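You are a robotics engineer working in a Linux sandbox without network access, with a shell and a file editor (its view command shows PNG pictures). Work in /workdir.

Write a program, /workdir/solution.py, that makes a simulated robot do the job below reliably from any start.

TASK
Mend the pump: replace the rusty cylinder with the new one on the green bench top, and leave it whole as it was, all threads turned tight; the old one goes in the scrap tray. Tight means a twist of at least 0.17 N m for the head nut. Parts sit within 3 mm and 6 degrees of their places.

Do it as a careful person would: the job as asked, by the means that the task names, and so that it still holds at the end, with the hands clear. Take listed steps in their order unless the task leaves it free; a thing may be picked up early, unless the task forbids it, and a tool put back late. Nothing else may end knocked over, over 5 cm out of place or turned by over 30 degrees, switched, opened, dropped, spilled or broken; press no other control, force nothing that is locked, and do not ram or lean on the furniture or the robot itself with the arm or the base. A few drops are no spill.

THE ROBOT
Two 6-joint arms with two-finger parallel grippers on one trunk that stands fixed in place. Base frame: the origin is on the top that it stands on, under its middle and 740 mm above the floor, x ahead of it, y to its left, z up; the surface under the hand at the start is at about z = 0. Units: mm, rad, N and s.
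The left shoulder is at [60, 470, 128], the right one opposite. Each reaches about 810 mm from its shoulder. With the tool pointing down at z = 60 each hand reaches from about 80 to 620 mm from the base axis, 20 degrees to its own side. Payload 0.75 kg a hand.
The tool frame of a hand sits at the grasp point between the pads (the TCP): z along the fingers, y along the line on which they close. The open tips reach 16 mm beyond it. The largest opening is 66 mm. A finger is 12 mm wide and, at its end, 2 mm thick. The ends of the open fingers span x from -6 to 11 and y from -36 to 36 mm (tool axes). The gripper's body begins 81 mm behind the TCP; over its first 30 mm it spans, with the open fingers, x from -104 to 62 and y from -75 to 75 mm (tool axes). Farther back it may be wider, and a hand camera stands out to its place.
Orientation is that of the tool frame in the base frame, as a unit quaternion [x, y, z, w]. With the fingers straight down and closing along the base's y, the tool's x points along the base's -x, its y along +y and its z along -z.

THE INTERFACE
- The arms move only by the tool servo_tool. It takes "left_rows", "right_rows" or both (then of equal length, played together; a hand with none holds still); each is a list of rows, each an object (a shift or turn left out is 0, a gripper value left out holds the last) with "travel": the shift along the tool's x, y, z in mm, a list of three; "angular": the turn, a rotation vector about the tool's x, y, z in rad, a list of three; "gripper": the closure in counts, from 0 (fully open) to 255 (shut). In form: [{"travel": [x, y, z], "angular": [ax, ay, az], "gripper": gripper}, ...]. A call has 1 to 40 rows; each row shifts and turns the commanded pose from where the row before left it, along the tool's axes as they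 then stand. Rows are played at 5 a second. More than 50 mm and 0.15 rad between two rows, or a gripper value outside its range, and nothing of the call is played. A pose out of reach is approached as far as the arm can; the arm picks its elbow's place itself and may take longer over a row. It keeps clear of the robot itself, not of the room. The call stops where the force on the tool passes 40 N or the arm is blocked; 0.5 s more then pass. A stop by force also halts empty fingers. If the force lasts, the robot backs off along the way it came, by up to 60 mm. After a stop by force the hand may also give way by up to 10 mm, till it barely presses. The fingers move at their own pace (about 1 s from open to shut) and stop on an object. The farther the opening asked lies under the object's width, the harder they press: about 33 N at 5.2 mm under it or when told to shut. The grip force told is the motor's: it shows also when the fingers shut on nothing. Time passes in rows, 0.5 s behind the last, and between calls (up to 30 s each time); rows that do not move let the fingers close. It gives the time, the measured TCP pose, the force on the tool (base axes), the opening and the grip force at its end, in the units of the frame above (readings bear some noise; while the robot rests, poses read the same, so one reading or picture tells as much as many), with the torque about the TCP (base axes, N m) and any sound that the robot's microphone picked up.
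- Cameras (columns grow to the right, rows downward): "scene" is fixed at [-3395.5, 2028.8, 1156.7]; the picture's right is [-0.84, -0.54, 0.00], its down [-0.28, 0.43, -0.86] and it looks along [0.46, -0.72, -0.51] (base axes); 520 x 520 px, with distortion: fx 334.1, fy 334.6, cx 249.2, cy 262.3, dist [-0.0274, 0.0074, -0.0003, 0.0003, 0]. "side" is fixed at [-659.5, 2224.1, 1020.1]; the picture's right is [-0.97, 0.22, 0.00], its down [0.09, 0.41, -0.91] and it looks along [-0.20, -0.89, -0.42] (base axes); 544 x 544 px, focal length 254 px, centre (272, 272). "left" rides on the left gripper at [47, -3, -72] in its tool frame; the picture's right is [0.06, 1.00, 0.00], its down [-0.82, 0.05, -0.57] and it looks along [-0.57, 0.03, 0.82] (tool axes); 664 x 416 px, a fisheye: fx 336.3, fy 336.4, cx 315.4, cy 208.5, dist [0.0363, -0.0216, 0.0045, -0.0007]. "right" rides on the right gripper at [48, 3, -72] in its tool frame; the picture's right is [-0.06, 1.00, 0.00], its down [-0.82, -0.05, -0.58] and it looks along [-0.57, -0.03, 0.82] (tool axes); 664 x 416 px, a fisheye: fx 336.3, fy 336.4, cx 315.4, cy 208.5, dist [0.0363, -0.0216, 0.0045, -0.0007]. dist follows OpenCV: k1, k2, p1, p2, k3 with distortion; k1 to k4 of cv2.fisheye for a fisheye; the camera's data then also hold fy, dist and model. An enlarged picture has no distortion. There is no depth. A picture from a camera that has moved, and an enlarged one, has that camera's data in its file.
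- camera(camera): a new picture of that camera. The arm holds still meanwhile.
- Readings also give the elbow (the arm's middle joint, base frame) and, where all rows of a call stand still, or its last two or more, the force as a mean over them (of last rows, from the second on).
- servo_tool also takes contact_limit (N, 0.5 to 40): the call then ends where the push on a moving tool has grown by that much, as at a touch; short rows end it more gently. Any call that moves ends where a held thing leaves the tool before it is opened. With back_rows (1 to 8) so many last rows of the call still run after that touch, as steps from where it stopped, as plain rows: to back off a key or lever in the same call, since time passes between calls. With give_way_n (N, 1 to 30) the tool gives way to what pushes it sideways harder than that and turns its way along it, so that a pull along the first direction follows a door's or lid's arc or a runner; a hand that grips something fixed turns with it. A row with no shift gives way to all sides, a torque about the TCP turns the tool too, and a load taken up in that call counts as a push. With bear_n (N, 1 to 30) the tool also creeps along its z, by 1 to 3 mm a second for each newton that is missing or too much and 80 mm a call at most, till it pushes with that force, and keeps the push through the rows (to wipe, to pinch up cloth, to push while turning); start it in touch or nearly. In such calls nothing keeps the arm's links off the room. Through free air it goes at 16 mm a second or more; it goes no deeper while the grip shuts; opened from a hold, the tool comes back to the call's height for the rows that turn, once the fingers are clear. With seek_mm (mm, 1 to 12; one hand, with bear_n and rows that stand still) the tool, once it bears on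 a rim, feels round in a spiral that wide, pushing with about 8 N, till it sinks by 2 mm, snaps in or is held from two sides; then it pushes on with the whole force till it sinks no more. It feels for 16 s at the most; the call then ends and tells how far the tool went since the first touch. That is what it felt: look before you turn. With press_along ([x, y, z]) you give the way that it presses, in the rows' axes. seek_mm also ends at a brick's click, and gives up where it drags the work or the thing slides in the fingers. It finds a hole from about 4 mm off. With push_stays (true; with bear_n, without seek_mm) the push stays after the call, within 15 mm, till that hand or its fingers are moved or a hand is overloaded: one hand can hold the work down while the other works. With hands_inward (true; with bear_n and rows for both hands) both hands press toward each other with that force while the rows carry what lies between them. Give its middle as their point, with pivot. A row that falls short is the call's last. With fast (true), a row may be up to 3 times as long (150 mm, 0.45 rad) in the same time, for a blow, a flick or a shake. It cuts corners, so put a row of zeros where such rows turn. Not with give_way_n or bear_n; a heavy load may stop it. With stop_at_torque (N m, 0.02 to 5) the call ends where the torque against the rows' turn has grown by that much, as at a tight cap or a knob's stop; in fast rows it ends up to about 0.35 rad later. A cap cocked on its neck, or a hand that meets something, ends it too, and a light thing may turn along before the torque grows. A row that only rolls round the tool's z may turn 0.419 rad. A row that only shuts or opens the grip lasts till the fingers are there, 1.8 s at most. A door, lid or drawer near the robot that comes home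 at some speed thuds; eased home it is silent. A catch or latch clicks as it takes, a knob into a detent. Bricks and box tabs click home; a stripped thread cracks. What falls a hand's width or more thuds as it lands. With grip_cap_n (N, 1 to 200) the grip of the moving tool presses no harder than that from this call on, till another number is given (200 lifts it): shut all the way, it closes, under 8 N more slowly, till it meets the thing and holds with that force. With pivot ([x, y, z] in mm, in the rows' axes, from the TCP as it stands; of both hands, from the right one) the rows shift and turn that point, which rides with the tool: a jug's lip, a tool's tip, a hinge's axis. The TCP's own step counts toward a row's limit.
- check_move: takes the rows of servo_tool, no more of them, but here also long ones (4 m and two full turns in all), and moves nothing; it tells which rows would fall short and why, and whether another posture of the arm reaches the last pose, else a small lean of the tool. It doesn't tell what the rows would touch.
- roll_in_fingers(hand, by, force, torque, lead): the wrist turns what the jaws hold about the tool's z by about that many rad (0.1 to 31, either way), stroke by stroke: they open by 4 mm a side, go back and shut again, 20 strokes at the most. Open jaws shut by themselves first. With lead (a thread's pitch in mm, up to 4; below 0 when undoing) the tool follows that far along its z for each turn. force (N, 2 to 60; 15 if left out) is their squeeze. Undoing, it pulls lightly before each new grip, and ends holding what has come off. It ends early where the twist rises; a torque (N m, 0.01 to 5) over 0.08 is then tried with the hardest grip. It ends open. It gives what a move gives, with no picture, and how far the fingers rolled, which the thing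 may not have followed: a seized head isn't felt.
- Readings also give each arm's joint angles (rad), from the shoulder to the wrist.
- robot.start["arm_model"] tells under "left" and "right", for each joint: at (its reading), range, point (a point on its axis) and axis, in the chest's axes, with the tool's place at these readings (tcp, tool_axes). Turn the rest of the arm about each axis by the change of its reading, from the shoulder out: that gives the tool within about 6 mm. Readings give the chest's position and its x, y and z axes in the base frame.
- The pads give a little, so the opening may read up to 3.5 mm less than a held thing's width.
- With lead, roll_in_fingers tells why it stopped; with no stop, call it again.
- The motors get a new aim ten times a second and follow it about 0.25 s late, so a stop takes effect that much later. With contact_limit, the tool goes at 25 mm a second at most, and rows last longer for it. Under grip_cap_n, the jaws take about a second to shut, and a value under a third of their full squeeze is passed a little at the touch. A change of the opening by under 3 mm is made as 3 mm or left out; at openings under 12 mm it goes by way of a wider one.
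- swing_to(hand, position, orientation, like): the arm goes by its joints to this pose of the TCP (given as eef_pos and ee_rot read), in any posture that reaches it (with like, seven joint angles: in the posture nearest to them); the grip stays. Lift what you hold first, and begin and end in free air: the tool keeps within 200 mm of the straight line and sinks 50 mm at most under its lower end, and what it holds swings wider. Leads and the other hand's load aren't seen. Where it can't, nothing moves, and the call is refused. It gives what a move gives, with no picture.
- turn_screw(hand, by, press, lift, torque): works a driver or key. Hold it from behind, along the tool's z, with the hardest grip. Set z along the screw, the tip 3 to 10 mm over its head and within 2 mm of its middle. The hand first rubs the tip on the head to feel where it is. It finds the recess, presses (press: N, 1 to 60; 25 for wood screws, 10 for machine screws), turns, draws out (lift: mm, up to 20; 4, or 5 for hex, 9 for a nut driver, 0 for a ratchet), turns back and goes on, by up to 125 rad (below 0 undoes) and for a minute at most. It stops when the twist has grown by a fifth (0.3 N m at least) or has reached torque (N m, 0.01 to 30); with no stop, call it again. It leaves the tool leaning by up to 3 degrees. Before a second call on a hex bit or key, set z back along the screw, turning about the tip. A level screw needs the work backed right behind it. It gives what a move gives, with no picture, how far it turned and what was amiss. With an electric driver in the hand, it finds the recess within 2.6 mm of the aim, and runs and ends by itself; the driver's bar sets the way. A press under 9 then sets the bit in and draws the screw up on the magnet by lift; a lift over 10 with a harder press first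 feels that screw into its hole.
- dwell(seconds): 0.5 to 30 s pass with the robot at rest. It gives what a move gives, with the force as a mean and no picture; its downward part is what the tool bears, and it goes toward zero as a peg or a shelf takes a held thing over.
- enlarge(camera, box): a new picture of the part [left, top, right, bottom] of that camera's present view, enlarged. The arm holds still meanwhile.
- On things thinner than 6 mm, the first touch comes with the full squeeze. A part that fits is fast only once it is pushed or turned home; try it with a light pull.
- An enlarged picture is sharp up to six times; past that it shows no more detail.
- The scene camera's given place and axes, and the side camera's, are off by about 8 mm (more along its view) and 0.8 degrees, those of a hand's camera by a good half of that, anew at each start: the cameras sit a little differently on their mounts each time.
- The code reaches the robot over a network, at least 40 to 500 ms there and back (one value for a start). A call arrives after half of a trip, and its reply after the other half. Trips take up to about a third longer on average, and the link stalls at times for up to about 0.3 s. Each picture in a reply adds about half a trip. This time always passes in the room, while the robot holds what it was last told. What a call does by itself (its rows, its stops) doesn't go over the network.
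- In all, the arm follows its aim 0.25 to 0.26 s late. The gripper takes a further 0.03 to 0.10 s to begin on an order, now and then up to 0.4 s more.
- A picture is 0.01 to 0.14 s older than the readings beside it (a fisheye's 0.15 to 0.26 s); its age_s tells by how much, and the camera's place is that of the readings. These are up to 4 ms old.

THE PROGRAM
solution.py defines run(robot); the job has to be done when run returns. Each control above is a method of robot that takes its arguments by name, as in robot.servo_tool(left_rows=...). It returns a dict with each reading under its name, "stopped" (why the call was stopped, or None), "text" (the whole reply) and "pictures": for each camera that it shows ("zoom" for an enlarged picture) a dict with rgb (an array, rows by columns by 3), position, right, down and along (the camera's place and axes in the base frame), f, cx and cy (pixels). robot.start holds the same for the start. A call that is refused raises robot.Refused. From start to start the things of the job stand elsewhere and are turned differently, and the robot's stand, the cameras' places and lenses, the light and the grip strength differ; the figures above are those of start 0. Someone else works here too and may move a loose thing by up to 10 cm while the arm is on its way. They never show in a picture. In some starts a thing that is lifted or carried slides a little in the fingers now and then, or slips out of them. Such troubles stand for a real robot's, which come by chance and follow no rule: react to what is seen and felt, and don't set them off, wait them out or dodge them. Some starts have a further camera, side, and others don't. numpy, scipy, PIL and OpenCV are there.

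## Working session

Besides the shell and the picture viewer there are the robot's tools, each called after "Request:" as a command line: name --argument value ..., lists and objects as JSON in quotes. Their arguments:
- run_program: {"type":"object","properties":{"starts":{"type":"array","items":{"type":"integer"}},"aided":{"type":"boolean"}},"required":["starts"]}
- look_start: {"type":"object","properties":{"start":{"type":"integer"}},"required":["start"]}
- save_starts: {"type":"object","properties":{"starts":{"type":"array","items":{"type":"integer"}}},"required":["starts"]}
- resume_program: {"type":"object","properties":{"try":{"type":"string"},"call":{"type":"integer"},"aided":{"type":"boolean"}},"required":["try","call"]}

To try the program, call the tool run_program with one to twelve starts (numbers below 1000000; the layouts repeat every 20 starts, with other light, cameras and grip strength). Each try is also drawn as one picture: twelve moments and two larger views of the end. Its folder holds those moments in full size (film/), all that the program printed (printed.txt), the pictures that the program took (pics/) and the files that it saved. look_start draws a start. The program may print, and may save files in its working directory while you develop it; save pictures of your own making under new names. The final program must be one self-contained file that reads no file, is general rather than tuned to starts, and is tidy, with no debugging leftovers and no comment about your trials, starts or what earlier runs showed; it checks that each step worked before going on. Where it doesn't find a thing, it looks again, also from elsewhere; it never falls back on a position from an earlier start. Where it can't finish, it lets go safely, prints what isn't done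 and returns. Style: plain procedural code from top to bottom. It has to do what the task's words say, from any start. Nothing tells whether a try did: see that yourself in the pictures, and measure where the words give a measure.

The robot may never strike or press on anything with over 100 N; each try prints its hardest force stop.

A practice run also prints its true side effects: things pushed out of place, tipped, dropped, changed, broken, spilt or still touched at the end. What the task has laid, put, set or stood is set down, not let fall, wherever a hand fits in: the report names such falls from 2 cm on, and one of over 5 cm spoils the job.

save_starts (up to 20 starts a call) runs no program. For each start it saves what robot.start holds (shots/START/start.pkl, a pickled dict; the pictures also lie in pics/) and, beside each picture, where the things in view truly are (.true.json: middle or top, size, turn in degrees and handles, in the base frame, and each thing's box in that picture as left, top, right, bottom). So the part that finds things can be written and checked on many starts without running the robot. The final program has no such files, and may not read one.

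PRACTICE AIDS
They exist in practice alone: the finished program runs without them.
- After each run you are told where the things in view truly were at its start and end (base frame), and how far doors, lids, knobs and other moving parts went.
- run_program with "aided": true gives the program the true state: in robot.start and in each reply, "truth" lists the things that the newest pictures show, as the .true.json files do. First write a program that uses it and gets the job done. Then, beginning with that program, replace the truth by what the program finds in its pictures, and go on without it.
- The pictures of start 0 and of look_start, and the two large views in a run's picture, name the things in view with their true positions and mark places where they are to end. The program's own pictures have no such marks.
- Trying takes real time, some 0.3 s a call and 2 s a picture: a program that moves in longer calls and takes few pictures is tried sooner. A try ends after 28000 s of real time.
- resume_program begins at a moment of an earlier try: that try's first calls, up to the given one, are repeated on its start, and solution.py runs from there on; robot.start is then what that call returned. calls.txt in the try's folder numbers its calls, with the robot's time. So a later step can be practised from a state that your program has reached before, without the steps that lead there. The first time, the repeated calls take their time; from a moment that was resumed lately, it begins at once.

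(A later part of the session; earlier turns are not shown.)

Request:
run_program --starts '[400,407,408,409,410,411,412,414]'

```text
start 400: the program ran to its end; ended at 1285 s after 565 calls; force stops 0; side effects: none; picture: runs/070_start400/film.png
truly, at the start (base frame, mm): cylinder middle [357.0, 84.0, 25.0], turned -99.0 degrees; head gasket middle [175.0, 75.0, 160.0], turned -90.0 degrees; head cover middle [175.0, 75.0, 176.0], turned -90.0 degrees; cylinder middle [175.0, -115.0, 125.0], turned -90.0 degrees; valve plate middle [175.0, -115.0, 154.0], turned -90.0 degrees; head gasket middle [175.0, -115.0, 160.0], turned -90.0 degrees; head cover middle [175.0, -115.0, 175.0], turned -90.0 degrees; copper pipe middle [175.0, -20.0, 203.0], turned -90.0 degrees; head nut middle [136.0, 75.0, 194.0], turned -90.0 degrees; head nut middle [214.0, 75.0, 194.0], turned -90.0 degrees; head nut middle [136.0, -115.0, 194.0], turned -90.0 degrees; head nut middle [214.0, -115.0, 194.0], turned -90.0 degrees; rusty cylinder middle [175.0, 75.0, 125.0], turned -90.0 degrees; pump scrap top [317.0, 217.0, 4.0], turned -122.0 degrees; leaflet middle [387.0, -242.0, 133.0], turned -88.0 degrees; scrap tray middle [317.0, 217.0, 13.0], turned -122.0 degrees
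truly, at the end (base frame, mm): cylinder middle [175.0, 75.0, 125.0], turned -54.0 degrees; valve plate middle [174.0, 76.0, 154.0], turned -90.0 degrees; head gasket middle [176.0, 74.0, 160.0], turned -90.0 degrees; head cover middle [176.0, 74.0, 175.0], turned -90.0 degrees; cylinder middle [175.0, -115.0, 125.0], turned -90.0 degrees; valve plate middle [175.0, -115.0, 154.0], turned -90.0 degrees; head gasket middle [175.0, -115.0, 160.0], turned -90.0 degrees; head cover middle [175.0, -115.0, 175.0], turned -90.0 degrees; copper pipe middle [175.0, -21.0, 203.0], turned -90.0 degrees; head nut middle [136.0, 75.0, 194.0], turned 48.0 degrees; head nut middle [214.0, 75.0, 194.0], turned -92.0 degrees; head nut middle [136.0, -115.0, 194.0], turned -90.0 degrees; head nut middle [214.0, -115.0, 194.0], turned -90.0 degrees; rusty cylinder middle [319.0, 217.0, 29.0], turned -90.0 degrees; pump scrap top [317.0, 217.0, 4.0], turned -122.0 degrees; leaflet middle [387.0, -242.0, 133.0], turned -88.0 degrees
The pump is mended.

start 407: the program ran to its end; ended at 1202 s after 553 calls; force stops 0; side effects: none; picture: runs/070_start407/film.png
truly, at the start (base frame, mm): cylinder middle [120.0, -334.0, 25.0], turned -121.0 degrees; valve plate middle [125.0, 75.0, 154.0], turned -90.0 degrees; head gasket middle [125.0, 75.0, 160.0], turned -90.0 degrees; head cover middle [125.0, 75.0, 176.0], turned -90.0 degrees; cylinder middle [125.0, -115.0, 125.0], turned -90.0 degrees; valve plate middle [125.0, -115.0, 154.0], turned -90.0 degrees; head gasket middle [125.0, -115.0, 160.0], turned -90.0 degrees; head cover middle [125.0, -115.0, 175.0], turned -90.0 degrees; copper pipe middle [125.0, -20.0, 203.0], turned -90.0 degrees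; head nut middle [86.0, 75.0, 194.0], turned -90.0 degrees; head nut middle [164.0, 75.0, 194.0], turned -90.0 degrees; head nut middle [164.0, -115.0, 194.0], turned -90.0 degrees; rusty cylinder middle [125.0, 75.0, 125.0], turned -90.0 degrees; pump scrap top [178.0, 286.0, 4.0], turned -94.0 degrees; leaflet middle [324.0, -361.0, 133.0], turned -91.0 degrees; scrap tray middle [178.0, 286.0, 13.0], turned -94.0 degrees
truly, at the end (base frame, mm): cylinder middle [125.0, 75.0, 125.0], turned -27.0 degrees; valve plate middle [125.0, 75.0, 154.0], turned -90.0 degrees; head gasket middle [126.0, 74.0, 160.0], turned -90.0 degrees; head cover middle [125.0, 74.0, 175.0], turned -90.0 degrees; cylinder middle [125.0, -115.0, 125.0], turned -90.0 degrees; valve plate middle [125.0, -115.0, 154.0], turned -90.0 degrees; head gasket middle [125.0, -115.0, 160.0], turned -90.0 degrees; head cover middle [125.0, -115.0, 175.0], turned -90.0 degrees; copper pipe middle [126.0, -21.0, 203.0], turned -90.0 degrees; head nut middle [86.0, 75.0, 194.0], turned -21.0 degrees; head nut middle [164.0, 75.0, 194.0], turned 37.0 degrees; head nut middle [86.0, -115.0, 194.0], turned -90.0 degrees; head nut middle [164.0, -115.0, 194.0], turned -90.0 degrees; rusty cylinder middle [178.0, 287.0, 29.0], turned -90.0 degrees; pump scrap top [178.0, 286.0, 4.0], turned -94.0 degrees; leaflet middle [324.0, -361.0, 133.0], turned -91.0 degrees
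The pump is mended.

start 408: the program ran to its end; ended at 1169 s after 546 calls; force stops 0; side effects: none; picture: runs/070_start408/film.png
truly, at the start (base frame, mm): cylinder middle [206.0, -213.0, 25.0], turned 109.0 degrees; head gasket middle [175.0, 125.0, 160.0], turned -90.0 degrees; head cover middle [175.0, 125.0, 176.0], turned -90.0 degrees; cylinder middle [175.0, -65.0, 125.0], turned -90.0 degrees; valve plate middle [175.0, -65.0, 154.0], turned -90.0 degrees; head gasket middle [175.0, -65.0, 160.0], turned -90.0 degrees; head cover middle [175.0, -65.0, 175.0], turned -90.0 degrees; copper pipe middle [175.0, 30.0, 203.0], turned -90.0 degrees; head nut middle [136.0, 125.0, 194.0], turned -90.0 degrees; head nut middle [214.0, 125.0, 194.0], turned -90.0 degrees; head nut middle [136.0, -65.0, 194.0], turned -90.0 degrees; head nut middle [214.0, -65.0, 194.0], turned -90.0 degrees; pump scrap top [300.0, 250.0, 4.0], turned -70.0 degrees; scrap tray middle [300.0, 250.0, 13.0], turned -70.0 degrees; leaflet middle [400.0, -229.0, 133.0], turned -90.0 degrees
truly, at the end (base frame, mm): cylinder middle [175.0, 125.0, 125.0], turned 85.0 degrees; valve plate middle [176.0, 124.0, 154.0], turned -90.0 degrees; head gasket middle [175.0, 124.0, 160.0], turned -90.0 degrees; head cover middle [175.0, 124.0, 175.0], turned -90.0 degrees; cylinder middle [175.0, -65.0, 125.0], turned -90.0 degrees; valve plate middle [175.0, -65.0, 154.0], turned -90.0 degrees; head gasket middle [175.0, -65.0, 160.0], turned -90.0 degrees; head cover middle [175.0, -65.0, 175.0], turned -90.0 degrees; copper pipe middle [174.0, 29.0, 203.0], turned -90.0 degrees; head nut middle [214.0, 125.0, 194.0], turned 7.0 degrees; head nut middle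 [136.0, -65.0, 194.0], turned -90.0 degrees; head nut middle [214.0, -65.0, 194.0], turned -90.0 degrees; rusty cylinder middle [299.0, 247.0, 29.0], turned -90.0 degrees; pump scrap top [301.0, 250.0, 4.0], turned -70.0 degrees; leaflet middle [400.0, -229.0, 133.0], turned -90.0 degrees; scrap tray middle [301.0, 250.0, 13.0], turned -70.0 degrees
The pump is mended.

start 409: the program ran to its end; ended at 1070 s after 557 calls; force stops 0; side effects: none; picture: runs/070_start409/film.png
truly, at the start (base frame, mm): cylinder middle [30.0, -242.0, 25.0], turned 57.0 degrees; valve plate middle [175.0, 125.0, 154.0], turned -90.0 degrees; head gasket middle [175.0, 125.0, 160.0], turned -90.0 degrees; head cover middle [175.0, 125.0, 176.0], turned -90.0 degrees; cylinder middle [175.0, -65.0, 125.0], turned -90.0 degrees; valve plate middle [175.0, -65.0, 154.0], turned -90.0 degrees; head gasket middle [175.0, -65.0, 160.0], turned -90.0 degrees; head cover middle [175.0, -65.0, 175.0], turned -90.0 degrees; copper pipe middle [175.0, 30.0, 203.0], turned -90.0 degrees; head nut middle [136.0, 125.0, 194.0], turned -90.0 degrees; head nut middle [214.0, 125.0, 194.0], turned -90.0 degrees; head nut middle [214.0, -65.0, 194.0], turned -90.0 degrees; rusty cylinder middle [175.0, 125.0, 125.0], turned -90.0 degrees; pump scrap top [291.0, 281.0, 4.0], turned -70.0 degrees; scrap tray middle [291.0, 281.0, 13.0], turned -70.0 degrees; leaflet middle [377.0, -193.0, 133.0], turned -88.0 degrees
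truly, at the end (base frame, mm): cylinder middle [176.0, 125.0, 125.0], turned 45.0 degrees; valve plate middle [176.0, 124.0, 154.0], turned -90.0 degrees; head gasket middle [175.0, 125.0, 160.0], turned -90.0 degrees; head cover middle [175.0, 125.0, 175.0], turned -90.0 degrees; cylinder middle [175.0, -65.0, 125.0], turned -90.0 degrees; valve plate middle [175.0, -65.0, 154.0], turned -90.0 degrees; head gasket middle [175.0, -65.0, 160.0], turned -90.0 degrees; head cover middle [175.0, -65.0, 175.0], turned -90.0 degrees; copper pipe middle [175.0, 31.0, 203.0], turned -90.0 degrees; head nut middle [136.0, 125.0, 194.0], turned -67.0 degrees; head nut middle [214.0, 125.0, 194.0], turned 106.0 degrees; head nut middle [136.0, -65.0, 194.0], turned -90.0 degrees; head nut middle [214.0, -65.0, 194.0], turned -90.0 degrees; rusty cylinder middle [293.0, 280.0, 29.0], turned -75.0 degrees; pump scrap top [292.0, 281.0, 4.0], turned -70.0 degrees; leaflet middle [377.0, -193.0, 133.0], turned -88.0 degrees
The pump is mended.

start 410: the program ran to its end; ended at 1068 s after 557 calls; force stops 0; side effects: none; picture: runs/070_start410/film.png
truly, at the start (base frame, mm): cylinder middle [96.0, -288.0, 25.0], turned 46.0 degrees; valve plate middle [125.0, 75.0, 154.0], turned -90.0 degrees; head gasket middle [125.0, 75.0, 160.0], turned -90.0 degrees; head cover middle [125.0, 75.0, 176.0], turned -90.0 degrees; cylinder middle [125.0, -115.0, 125.0], turned -90.0 degrees; valve plate middle [125.0, -115.0, 154.0], turned -90.0 degrees; head gasket middle [125.0, -115.0, 160.0], turned -90.0 degrees; head cover middle [125.0, -115.0, 175.0], turned -90.0 degrees; copper pipe middle [125.0, -20.0, 203.0], turned -90.0 degrees; head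 nut middle [86.0, 75.0, 194.0], turned -90.0 degrees; head nut middle [164.0, 75.0, 194.0], turned -90.0 degrees; head nut middle [86.0, -115.0, 194.0], turned -90.0 degrees; head nut middle [164.0, -115.0, 194.0], turned -90.0 degrees; rusty cylinder middle [125.0, 75.0, 125.0], turned -90.0 degrees; pump scrap top [108.0, 280.0, 4.0], turned -118.0 degrees; leaflet middle [349.0, -302.0, 133.0], turned -90.0 degrees
truly, at the end (base frame, mm): cylinder middle [124.0, 74.0, 125.0], turned 125.0 degrees; valve plate middle [125.0, 74.0, 154.0], turned -90.0 degrees; head gasket middle [126.0, 75.0, 160.0], turned -90.0 degrees; head cover middle [126.0, 75.0, 175.0], turned -90.0 degrees; cylinder middle [125.0, -115.0, 125.0], turned -90.0 degrees; valve plate middle [125.0, -115.0, 154.0], turned -90.0 degrees; head gasket middle [125.0, -115.0, 160.0], turned -90.0 degrees; head cover middle [125.0, -115.0, 175.0], turned -90.0 degrees; copper pipe middle [126.0, -20.0, 203.0], turned -90.0 degrees; head nut middle [86.0, 75.0, 194.0], turned 19.0 degrees; head nut middle [164.0, 75.0, 194.0], turned 62.0 degrees; head nut middle [86.0, -115.0, 194.0], turned -90.0 degrees; head nut middle [164.0, -115.0, 194.0], turned -90.0 degrees; rusty cylinder middle [106.0, 278.0, 29.0], turned -90.0 degrees; pump scrap top [108.0, 280.0, 4.0], turned -118.0 degrees; leaflet middle [349.0, -302.0, 133.0], turned -90.0 degrees
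The pump is mended.

start 411: the program ran to its end; ended at 1065 s after 581 calls; force stops 0; side effects: none; picture: runs/070_start411/film.png
truly, at the start (base frame, mm): cylinder middle [153.0, -361.0, 25.0], turned -144.0 degrees; head cover middle [125.0, 25.0, 176.0], turned -90.0 degrees; cylinder middle [125.0, -165.0, 125.0], turned -90.0 degrees; valve plate middle [125.0, -165.0, 154.0], turned -90.0 degrees; head gasket middle [125.0, -165.0, 160.0], turned -90.0 degrees; head cover middle [125.0, -165.0, 175.0], turned -90.0 degrees; pump scrap top [36.0, 189.0, 4.0], turned -60.0 degrees; leaflet middle [330.0, -401.0, 133.0], turned -91.0 degrees; chip shield middle [150.0, 640.0, 29.0], turned 0.0 degrees; collet block middle [150.0, 690.0, 9.0], turned -90.0 degrees
truly, at the end (base frame, mm): cylinder middle [125.0, 26.0, 125.0], turned -35.0 degrees; valve plate middle [126.0, 24.0, 154.0], turned -90.0 degrees; head gasket middle [125.0, 24.0, 160.0], turned -90.0 degrees; head cover middle [125.0, 24.0, 175.0], turned -90.0 degrees; cylinder middle [125.0, -165.0, 125.0], turned -90.0 degrees; valve plate middle [125.0, -165.0, 154.0], turned -90.0 degrees; head gasket middle [125.0, -165.0, 160.0], turned -90.0 degrees; head cover middle [125.0, -165.0, 175.0], turned -90.0 degrees; copper pipe middle [125.0, -71.0, 203.0], turned -90.0 degrees; head nut middle [86.0, 25.0, 194.0], turned -1.0 degrees; head nut middle [164.0, 25.0, 194.0], turned -9.0 degrees; head nut middle [86.0, -165.0, 194.0], turned -90.0 degrees; head nut middle [164.0, -165.0, 194.0], turned -90.0 degrees; rusty cylinder middle [38.0, 186.0, 29.0], turned -45.0 degrees; pump scrap top [36.0, 189.0, 4.0], turned -60.0 degrees; leaflet middle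 [330.0, -401.0, 133.0], turned -91.0 degrees
The pump is mended.

start 412: the program ran to its end; ended at 1049 s after 551 calls; force stops 0; side effects: none; picture: runs/070_start412/film.png
truly, at the start (base frame, mm): cylinder middle [128.0, -305.0, 25.0], turned -133.0 degrees; head cover middle [175.0, 125.0, 176.0], turned -90.0 degrees; cylinder middle [175.0, -65.0, 125.0], turned -90.0 degrees; valve plate middle [175.0, -65.0, 154.0], turned -90.0 degrees; head gasket middle [175.0, -65.0, 160.0], turned -90.0 degrees; head cover middle [175.0, -65.0, 175.0], turned -90.0 degrees; copper pipe middle [175.0, 30.0, 203.0], turned -90.0 degrees; head nut middle [136.0, 125.0, 194.0], turned -90.0 degrees; head nut middle [214.0, 125.0, 194.0], turned -90.0 degrees; head nut middle [136.0, -65.0, 194.0], turned -90.0 degrees; head nut middle [214.0, -65.0, 194.0], turned -90.0 degrees; pump scrap top [307.0, 260.0, 4.0], turned -106.0 degrees; scrap tray middle [307.0, 260.0, 13.0], turned -106.0 degrees; leaflet middle [371.0, -169.0, 133.0], turned -87.0 degrees
truly, at the end (base frame, mm): cylinder middle [176.0, 125.0, 125.0], turned 36.0 degrees; valve plate middle [175.0, 125.0, 154.0], turned -90.0 degrees; head gasket middle [174.0, 126.0, 160.0], turned -90.0 degrees; head cover middle [174.0, 126.0, 175.0], turned -90.0 degrees; cylinder middle [175.0, -65.0, 125.0], turned -90.0 degrees; valve plate middle [175.0, -65.0, 154.0], turned -90.0 degrees; head gasket middle [175.0, -65.0, 160.0], turned -90.0 degrees; head cover middle [175.0, -65.0, 175.0], turned -90.0 degrees; copper pipe middle [174.0, 31.0, 203.0], turned -90.0 degrees; head nut middle [136.0, 125.0, 194.0], turned 13.0 degrees; head nut middle [214.0, 125.0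, 194.0], turned 29.0 degrees; head nut middle [136.0, -65.0, 194.0], turned -90.0 degrees; head nut middle [214.0, -65.0, 194.0], turned -90.0 degrees; rusty cylinder middle [307.0, 259.0, 29.0], turned -90.0 degrees; pump scrap top [307.0, 260.0, 4.0], turned -106.0 degrees; leaflet middle [371.0, -169.0, 133.0], turned -87.0 degrees
The pump is mended.

start 414: the program ran to its end; ended at 1753 s after 785 calls; force stops 0; side effects: none; picture: runs/070_start414/film.png
truly, at the start (base frame, mm): cylinder middle [70.0, -255.0, 25.0], turned 145.0 degrees; valve plate middle [125.0, 125.0, 154.0], turned -90.0 degrees; head gasket middle [125.0, 125.0, 160.0], turned -90.0 degrees; head cover middle [125.0, 125.0, 176.0], turned -90.0 degrees; cylinder middle [125.0, -65.0, 125.0], turned -90.0 degrees; valve plate middle [125.0, -65.0, 154.0], turned -90.0 degrees; head gasket middle [125.0, -65.0, 160.0], turned -90.0 degrees; head cover middle [125.0, -65.0, 175.0], turned -90.0 degrees; head nut middle [164.0, 125.0, 194.0], turned -90.0 degrees; head nut middle [164.0, -65.0, 194.0], turned -90.0 degrees; rusty cylinder middle [125.0, 125.0, 125.0], turned -90.0 degrees; pump scrap top [283.0, 216.0, 4.0], turned -81.0 degrees; scrap tray middle [283.0, 216.0, 13.0], turned -81.0 degrees; leaflet middle [330.0, -208.0, 133.0], turned -94.0 degrees
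truly, at the end (base frame, mm): cylinder middle [125.0, 124.0, 125.0], turned -173.0 degrees; valve plate middle [126.0, 126.0, 154.0], turned -90.0 degrees; head gasket middle [126.0, 124.0, 160.0], turned -90.0 degrees; head cover middle [126.0, 124.0, 176.0], turned -90.0 degrees; cylinder middle [125.0, -65.0, 125.0], turned -90.0 degrees; valve plate middle [125.0, -65.0, 154.0], turned -90.0 degrees; head gasket middle [125.0, -65.0, 160.0], turned -90.0 degrees; head cover middle [125.0, -65.0, 175.0], turned -90.0 degrees; copper pipe middle [126.0, -64.0, 189.0], turned 180.0 degrees; head nut middle [40.0, 340.0, 10.0], turned -37.0 degrees; head nut middle [314.0, 103.0, 10.0], turned -58.0 degrees; head nut middle [86.0, -65.0, 194.0], turned -90.0 degrees; head nut middle [164.0, -65.0, 194.0], turned -90.0 degrees; rusty cylinder middle [282.0, 216.0, 29.0], turned -90.0 degrees; pump scrap top [283.0, 216.0, 4.0], turned -81.0 degrees; leaflet middle [330.0, -208.0, 133.0], turned -94.0 degrees
Setback: a nut does not draw down.
Setback: stopped in row 4 (left hand): the held thing left the tool; the commanded pose is now the measured one.
Setback: stopped in row 6 (left hand): the held thing left the tool; the commanded pose is now the measured one.
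Setback: the nut is not gripped.
Setback: the nut lies where no hand gets at it.
Setback: the nut lies where no hand gets at it.
Setback: the nut lies where no hand gets at it.
Setback: the nut lies where no hand gets at it.
Setback: the nut lies where no hand gets at it.
Setback: the nut lies where no hand gets at it.
Stopped: there were too many setbacks. Not done: fit nuts, fit pipe.
```

```bash
cd /workdir; grep -vE "truth|locate" runs/070_start414/dev.txt | cut -c1-200 | awk '/CHECKPOINT build_head/{f=1} f' | head -200
```

```text
[306 p75] CHECKPOINT build_head
[309 p76]    spot left 0.66 37 nut [1.4 0.7 2.5] [-0.  0. -0.] at [-136.8  130.5    6.4]
[311 p77]    spot left 0.77 43 nut [ 0.5 -0.2 -0.8] [ 0. -0.  0.] at [-136.2  130.4    5.6]
[313 p77] close in nut [-0.1  1.1 -1.5] [ 0.4 -0.1 -0. ]
[314 p77] grab nut 23.0
[317 p78]    grip left 0.88 49 nut [-1.  -0.4  3.3] [-0.1  0.2 -0. ] at [-137.2  132.9   31.2] 0.3
[320 p79]    grip left 0.91 51 nut [-1.   0.2  1.6] [-0.2  0.2 -0. ] at [-38.7  95.6 211.5] 0.6
[322 p80]    grip left 0.88 49 nut [-0.3  0.1  0.3] [-0.1 -0.   0. ] at [-40.   94.5 198.7] 0.1
[324 p80]   above [-0.2 -0.   0.6] [-0.1 -0.   0. ]
[325 p80]    press [-0.   0.2  3.2] [-0.7 -0.  -0.1] F [0.6, -0.3, 2.1] slack [ 1  9  4 -1 -1  3] open 23.0
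[326 p81]    grip left 0.84 47 nut [-0.3  0.1  0.4] [-0.   0.1 -0. ] at [-38.5  94.7 193. ] 0.5
[329 p82]    grip left 0.86 48 nut [ 0.1  0.  -0. ] [-0.1  0.1  0. ] at [-39.5  96.7 214.2] 0.2
[331 p83]    grip left 0.84 47 nut [-0.   0.1  0.1] [-0.1  0.1  0. ] at [-38.5  95.8 199.6] 0.2
[334 p83]   above [-0.5  0.4  1. ] [-0.2  0.1 -0.1]
[335 p83]    press [-0.  -0.6  3. ] [-0.5 -0.1 -0.2] F [-0.3, -5.8, 9.4] slack [ 0  4  9  0 -4  2] open 22.9
[336 p84]    grip left 0.84 47 nut [-0.3  0.1  0.5] [-0.1  0.4 -0. ] at [-38.9  93.9 192.3] 0.0
[337 p84]    press [1.6 0.3 1.1] [-0.2 -0.3  0.1] F [0.3, -1.1, 0.9] slack [ 2  4  3  5 -2  1] open 22.9
[390 p88] tighten [0.03 0.06 0.02 0.04 0.08 0.04 0.05 0.04 0.04 0.08 0.01 0.06 0.07] 22.9
[399 p88] tighten [0.03 0.06 0.02 0.04 0.08 0.04 0.05 0.04 0.04 0.08 0.01 0.06 0.07 0.05 0.06 0.05 0.09 0.13 0.15] 22.9
[405 p90]    spot left 0.78 87 nut [ 2.2  2.7 -0.4] [-0.  0. -0.] at [-36.8  97.7 183.6]
[405 p90] SETBACK fit_nuts a nut does not draw down
[405 p90] CHECKPOINT call405
[415 p92] close in nut [-0.3  0.4 -0.5] [ 0.1  0.1 -0.2]
[433 p93] grab nut 23.2
[434 p93]   pull [-0.7 -0.2  5.1] [0.1 0.  0.2] F [0.8, -4.5, 1.4] slack [-2 -1  1  0 -1 -5] open 23.2
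[437 p94]    grip left 0.95 53 nut [ 3.2 -0.   0.4] [-0.   0.1  0. ] at [-38.9  98.5 206.6] 0.3
[440 p95]    grip left 1.00 56 nut [-0.4  0.1  0.5] [-0.1 -0.1  0. ] at [-39.1  94.1 212.4] 0.1
[442 p96]    grip left 0.98 55 nut [-0.1  0.   0.2] [-0.1 -0.1  0. ] at [-39.6  94.2 197.9] 0.1
[445 p96]   above [-0.  -0.9  0.6] [-0.3 -0.   0. ]
[446 p96]    press [-0.6 -2.3  1.9] [-0.4 -0.  -0.3] F [-0.3, -7.3, 8.3] slack [-2 -3 12  0 -3  3] open 23.0
[447 p97]    grip left 0.84 47 nut [-0.8  0.1  0.6] [-0.   0.6  0. ] at [-39.1  91.7 191.6] 0.2
[448 p97]    press [-0.3 -1.5  1.6] [-0.5  0.  -0.2] F [0.7, -5.9, 10.4] slack [-1  2  7 -1  1  4] open 23.0
[457 p98]   ! servo_tool  ['heard: thud']
[478 p100]   ! servo_tool stopped in row 4 (left hand): the held thing left the tool; the commanded pose is now the measured one []
[478 p100] SETBACK fit_nuts stopped in row 4 (left hand): the held thing left the tool; the commanded pose is now the measured one
[478 p100] CHECKPOINT call478
[490 p102] close in nut [-0.5  0.5 -0.1] [ 0.1  0.  -0.1]
[496 p102]   ! servo_tool stopped in row 6 (left hand): the held thing left the tool; the commanded pose is now the measured one []
[496 p102] SETBACK fit_nuts stopped in row 6 (left hand): the held thing left the tool; the commanded pose is now the measured one
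[496 p102] CHECKPOINT call496
[508 p104] close in nut [-0.2  0.5 -2.7] [ 0.1 -0.   0. ]
[525 p105] grab nut 0.0
[526 p105] SETBACK fit_nuts the nut is not gripped
[526 p105] CHECKPOINT call526
[541 p109]   guess nut 4 0.53 0.27 [  1.  96. 192.] 30
[550 p112] closely nut 3 0.44 0.28 [  1.  93. 190.] 151
[550 p112]   guess nut 4 0.51 0.22 [  8.  89. 184.] 118
[550 p112]   guess nut 4 0.55 0.17 [ -1. -93. 194.] 66
[560 p115] closely nut 3 0.53 0.25 [ -0. -89. 193.] 87
[560 p115]   guess nut 4 0.48 0.29 [  7.  94. 190.] 101
[560 p115]   guess nut 4 0.47 0.29 [ -9. 101. 201.] 66
[560 p115]   guess nut 4 0.46 0.22 [  1.  95. 189.] 66
[572 p119]   guess nut 4 0.63 0.22 [-85. 312.  11.] 28
[580 p121] closely nut 2 0.52 0.33 [-83. 309.  13.] 17
[580 p121]   guess nut 4 0.56 0.30 [-61. 208. 197.] 15
[589 p124] closely nut 3 0.43 0.26 [-65. 192. 206.] 22
[589 p124]   guess nut 4 0.62 0.19 [-83. 320.   5.] 139
[589 p124]   guess nut 4 0.59 0.18 [-82. 318.  10.] 85
[589 p124]   guess nut 4 0.52 0.17 [-86. 294.  15.] 158
[589 p124]   guess nut 4 0.48 0.25 [-49.  43. 212.] 54
[589 p124]   guess nut 4 0.46 0.26 [-67. 102. 191.] 46
[589 p124]   guess nut 4 0.43 0.22 [-56. 136. 177.] 29
[589 p124]   guess nut 4 0.43 0.15 [-52.  24. 186.] 36
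[589 p124]   guess nut 4 0.43 0.15 [-56.  42. 214.] 75
[589 p124]   guess nut 4 0.39 0.22 [-58.  77. 169.] 61
[589 p124]   guess nut 4 0.32 0.15 [-48.  47. 235.] 90
[601 p128]   guess nut 4 0.58 0.19 [-67.  82. 178.] 3
[610 p131] closely nut 3 0.63 0.18 [-49.  88. 173.] 52
[610 p131]   guess nut 4 0.51 0.27 [-83. 308.   9.] 19
[621 p134] closely nut 3 0.40 0.26 [-82. 311.   3.] 178
[621 p134]   guess nut 4 0.59 0.14 [-57.  85. 178.] 1
[621 p134]   guess nut 4 0.50 0.21 [-95.  26. 178.] 2
[621 p134]   guess nut 4 0.51 0.17 [-79.  61. 178.] 8
[621 p134]   guess nut 4 0.45 0.28 [-85. 311.   2.] 147
[621 p134]   guess nut 4 0.48 0.13 [-66.  73. 153.] 13
[621 p134]   guess nut 4 0.42 0.28 [-87. 306.  11.] 114
[621 p134]   guess nut 4 0.41 0.27 [-88. 304.  16.] 84
[621 p134]   guess nut 4 0.39 0.25 [-81. 310.   2.] 162
[621 p134]   guess nut 4 0.37 0.13 [-82.  61. 154.] 5
[621 p134]   guess nut 4 0.38 0.24 [ 49. 666.  21.] 16
[621 p134]   guess nut 4 0.39 0.28 [-91. 325.   5.] 105
[635 p138]   guess nut 4 0.76 0.48 [ 122. -570.   16.] 60
[635 p138] closely nut 0 0.77 0.51 [ 122. -565.   18.] 60
[635 p138]    found left 
[636 p138] SETBACK fit_nuts the nut lies where no hand gets at it
[636 p138] CHECKPOINT call636
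[642 p140]   guess nut 2 0.65 0.47 [ 123. -378.   20.] 98
[645 p141] closely nut 1 0.59 0.43 [ 118. -375.   29.] 98
[645 p141]   guess nut 2 0.51 0.30 [ 118. -402.   13.] 111
[654 p144] closely nut 3 0.60 0.45 [ 124. -378.   26.] 98
[654 p144]   guess nut 2 0.49 0.31 [ 205. -437.   14.] 99
[654 p144]   guess nut 2 0.49 0.30 [ 119. -381.   11.] 144
[654 p144]   guess nut 2 0.47 0.37 [ 130. -550.   11.] 30
[654 p144]   guess nut 2 0.50 0.24 [ 210. -421.   11.] 58
[657 p145] closely nut 1 0.38 0.17 [ 210. -429.   11.] 73
[657 p145]   guess nut 2 0.50 0.23 [ 205. -427.   14.] 75
[657 p145]   guess nut 2 0.47 0.29 [ 198. -423.   16.] 122
[657 p145]   guess nut 2 0.45 0.36 [ 100. -549.   12.] 32
[657 p145]   guess nut 2 0.37 0.23 [ 220. -429.    9.] 104
[657 p145]   guess nut 2 0.28 0.23 [ 109. -593.    8.] 32
[666 p148]   guess nut 3 0.62 0.38 [ 126. -380.   21.] 105
[672 p150] closely nut 2 0.70 0.56 [ 118. -376.   30.] 101
[672 p150]    found right 
[673 p150] SETBACK fit_nuts the nut lies where no hand gets at it
[673 p150] CHECKPOINT call673
[685 p154]   guess nut 4 0.66 0.53 [ 115. -374.   32.] 100
[694 p157] closely nut 3 0.71 0.54 [ 116. -375.   31.] 101
[694 p157]    found right 
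[695 p157] SETBACK fit_nuts the nut lies where no hand gets at it
[695 p157] CHECKPOINT call695
[707 p161]   guess nut 4 0.65 0.47 [ 131. -376.   56.] 102
[713 p163] closely nut 2 0.66 0.51 [ 138. -386.   10.] 101
[713 p163]   guess nut 4 0.63 0.46 [ 130. -375.   57.] 102
[713 p163]   guess nut 4 0.61 0.46 [ 119. -376.   29.] 101
[716 p164] closely nut 1 0.63 0.50 [ 118. -376.   30.] 101
[716 p164]   guess nut 4 0.60 0.47 [ 124. -379.   23.] 101
[716 p164]   guess nut 4 0.59 0.44 [ 104. -439.   13.] 76
[719 p165] closely nut 1 0.54 0.40 [ 106. -440.   13.] 77
[719 p165]   guess nut 4 0.55 0.40 [ 132. -384.   12.] 101
[719 p165]   guess nut 4 0.52 0.41 [ 108. -367.   40.] 107
[719 p165]   guess nut 4 0.54 0.28 [ 117. -388.   25.] 93
[719 p165]   guess nut 4 0.52 0.32 [ 124. -381.   23.] 118
[719 p165]   guess nut 4 0.51 0.32 [ 130. -277.   20.] 111
[719 p165]   guess nut 4 0.51 0.32 [ 130. -293.   24.] 94
[719 p165]   guess nut 4 0.47 0.29 [ 126. -292.   12.] 150
[719 p165]   guess nut 4 0.46 0.29 [ 137. -384.   51.] 149
[719 p165]   guess nut 4 0.46 0.28 [ 124. -383.   20.] 113
[719 p165]   guess nut 4 0.45 0.28 [ 126. -395.   14.] 123
[719 p165]   guess nut 4 0.45 0.28 [ 121. -378.   25.] 110
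[728 p168]   guess nut 3 0.67 0.50 [ 131. -375.   56.] 95
[734 p170] closely nut 2 0.69 0.53 [ 133. -376.   55.] 101
[734 p170]   guess nut 3 0.64 0.50 [ 122. -376.   25.] 94
[740 p172] closely nut 2 0.75 0.59 [ 136. -387.   20.] 102
[740 p172]    found right 
[741 p172] SETBACK fit_nuts the nut lies where no hand gets at it
[741 p172] CHECKPOINT call741
[744 p173]   guess nut 1 0.79 0.71 [ 136. -387.    7.] 99
[747 p174] closely nut 1 0.62 0.51 [ 126. -383.   14.] 99
[747 p174]   guess nut 1 0.78 0.61 [ 152. -389.   34.] 100
[750 p175] closely nut 1 0.67 0.52 [ 166. -394.   34.] 100
[750 p175]   guess nut 1 0.68 0.56 [ 133. -382.   12.] 109
[750 p175]   guess nut 1 0.67 0.52 [ 123. -377.   23.] 109
[750 p175]   guess nut 1 0.74 0.34 [421.  48.  17.] 29
[750 p175] closely nut 0 0.73 0.38 [423.  49.  16.] 29
[750 p175]    found right 
[751 p175] SETBACK fit_nuts the nut lies where no hand gets at it
[751 p175] CHECKPOINT call751
[754 p176]   guess nut 1 0.70 0.52 [306. -45.  16.] 137
[757 p177] closely nut 1 0.60 0.49 [314. -57.   8.] 138
[757 p177]   guess nut 1 0.61 0.45 [287. -27.  20.] 42
[757 p177] closely nut 0 0.61 0.46 [291. -34.  16.] 42
[757 p177]   guess nut 1 0.67 0.34 [ 402. -467.   17.] 106
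[757 p177] closely nut 0 0.68 0.37 [ 399. -456.   17.] 105
[757 p177]   guess nut 1 0.52 0.43 [ 290. -131.   19.] 74
[757 p177]   guess nut 1 0.52 0.41 [ 304. -166.    8.] 74
[757 p177]   guess nut 1 0.50 0.41 [ 308. -194.   21.] 76
[757 p177]   guess nut 1 0.46 0.40 [ 312. -167.   17.] 105
[757 p177]   guess nut 1 0.40 0.37 [ 375. -373.   16.] 105
[771 p181]   guess nut 4 0.55 0.36 [ 126. -382.   26.] 102
[775 p182] closely nut 1 0.54 0.36 [ 126. -382.   24.] 108
[775 p182]   guess nut 4 0.66 0.18 [  53. -158.   10.] 22
[784 p185] closely nut 3 0.63 0.31 [  57. -159.   12.] 60
[784 p185]    found right 
[785 p185] SETBACK fit_nuts the nut lies where no hand gets at it
[785 p185] CHECKPOINT call785
[785 p185] Traceback (most recent call last):
  File "solution.py", line 2101, in run
    persist(steps[0], arms)
    ~~~~~~~^^^^^^^^^^^^^^^^
  File "solution.py", line 2049, in persist
    raise Trouble("there were too many setbacks")
<run_path>.Trouble: there were too many setbacks
```

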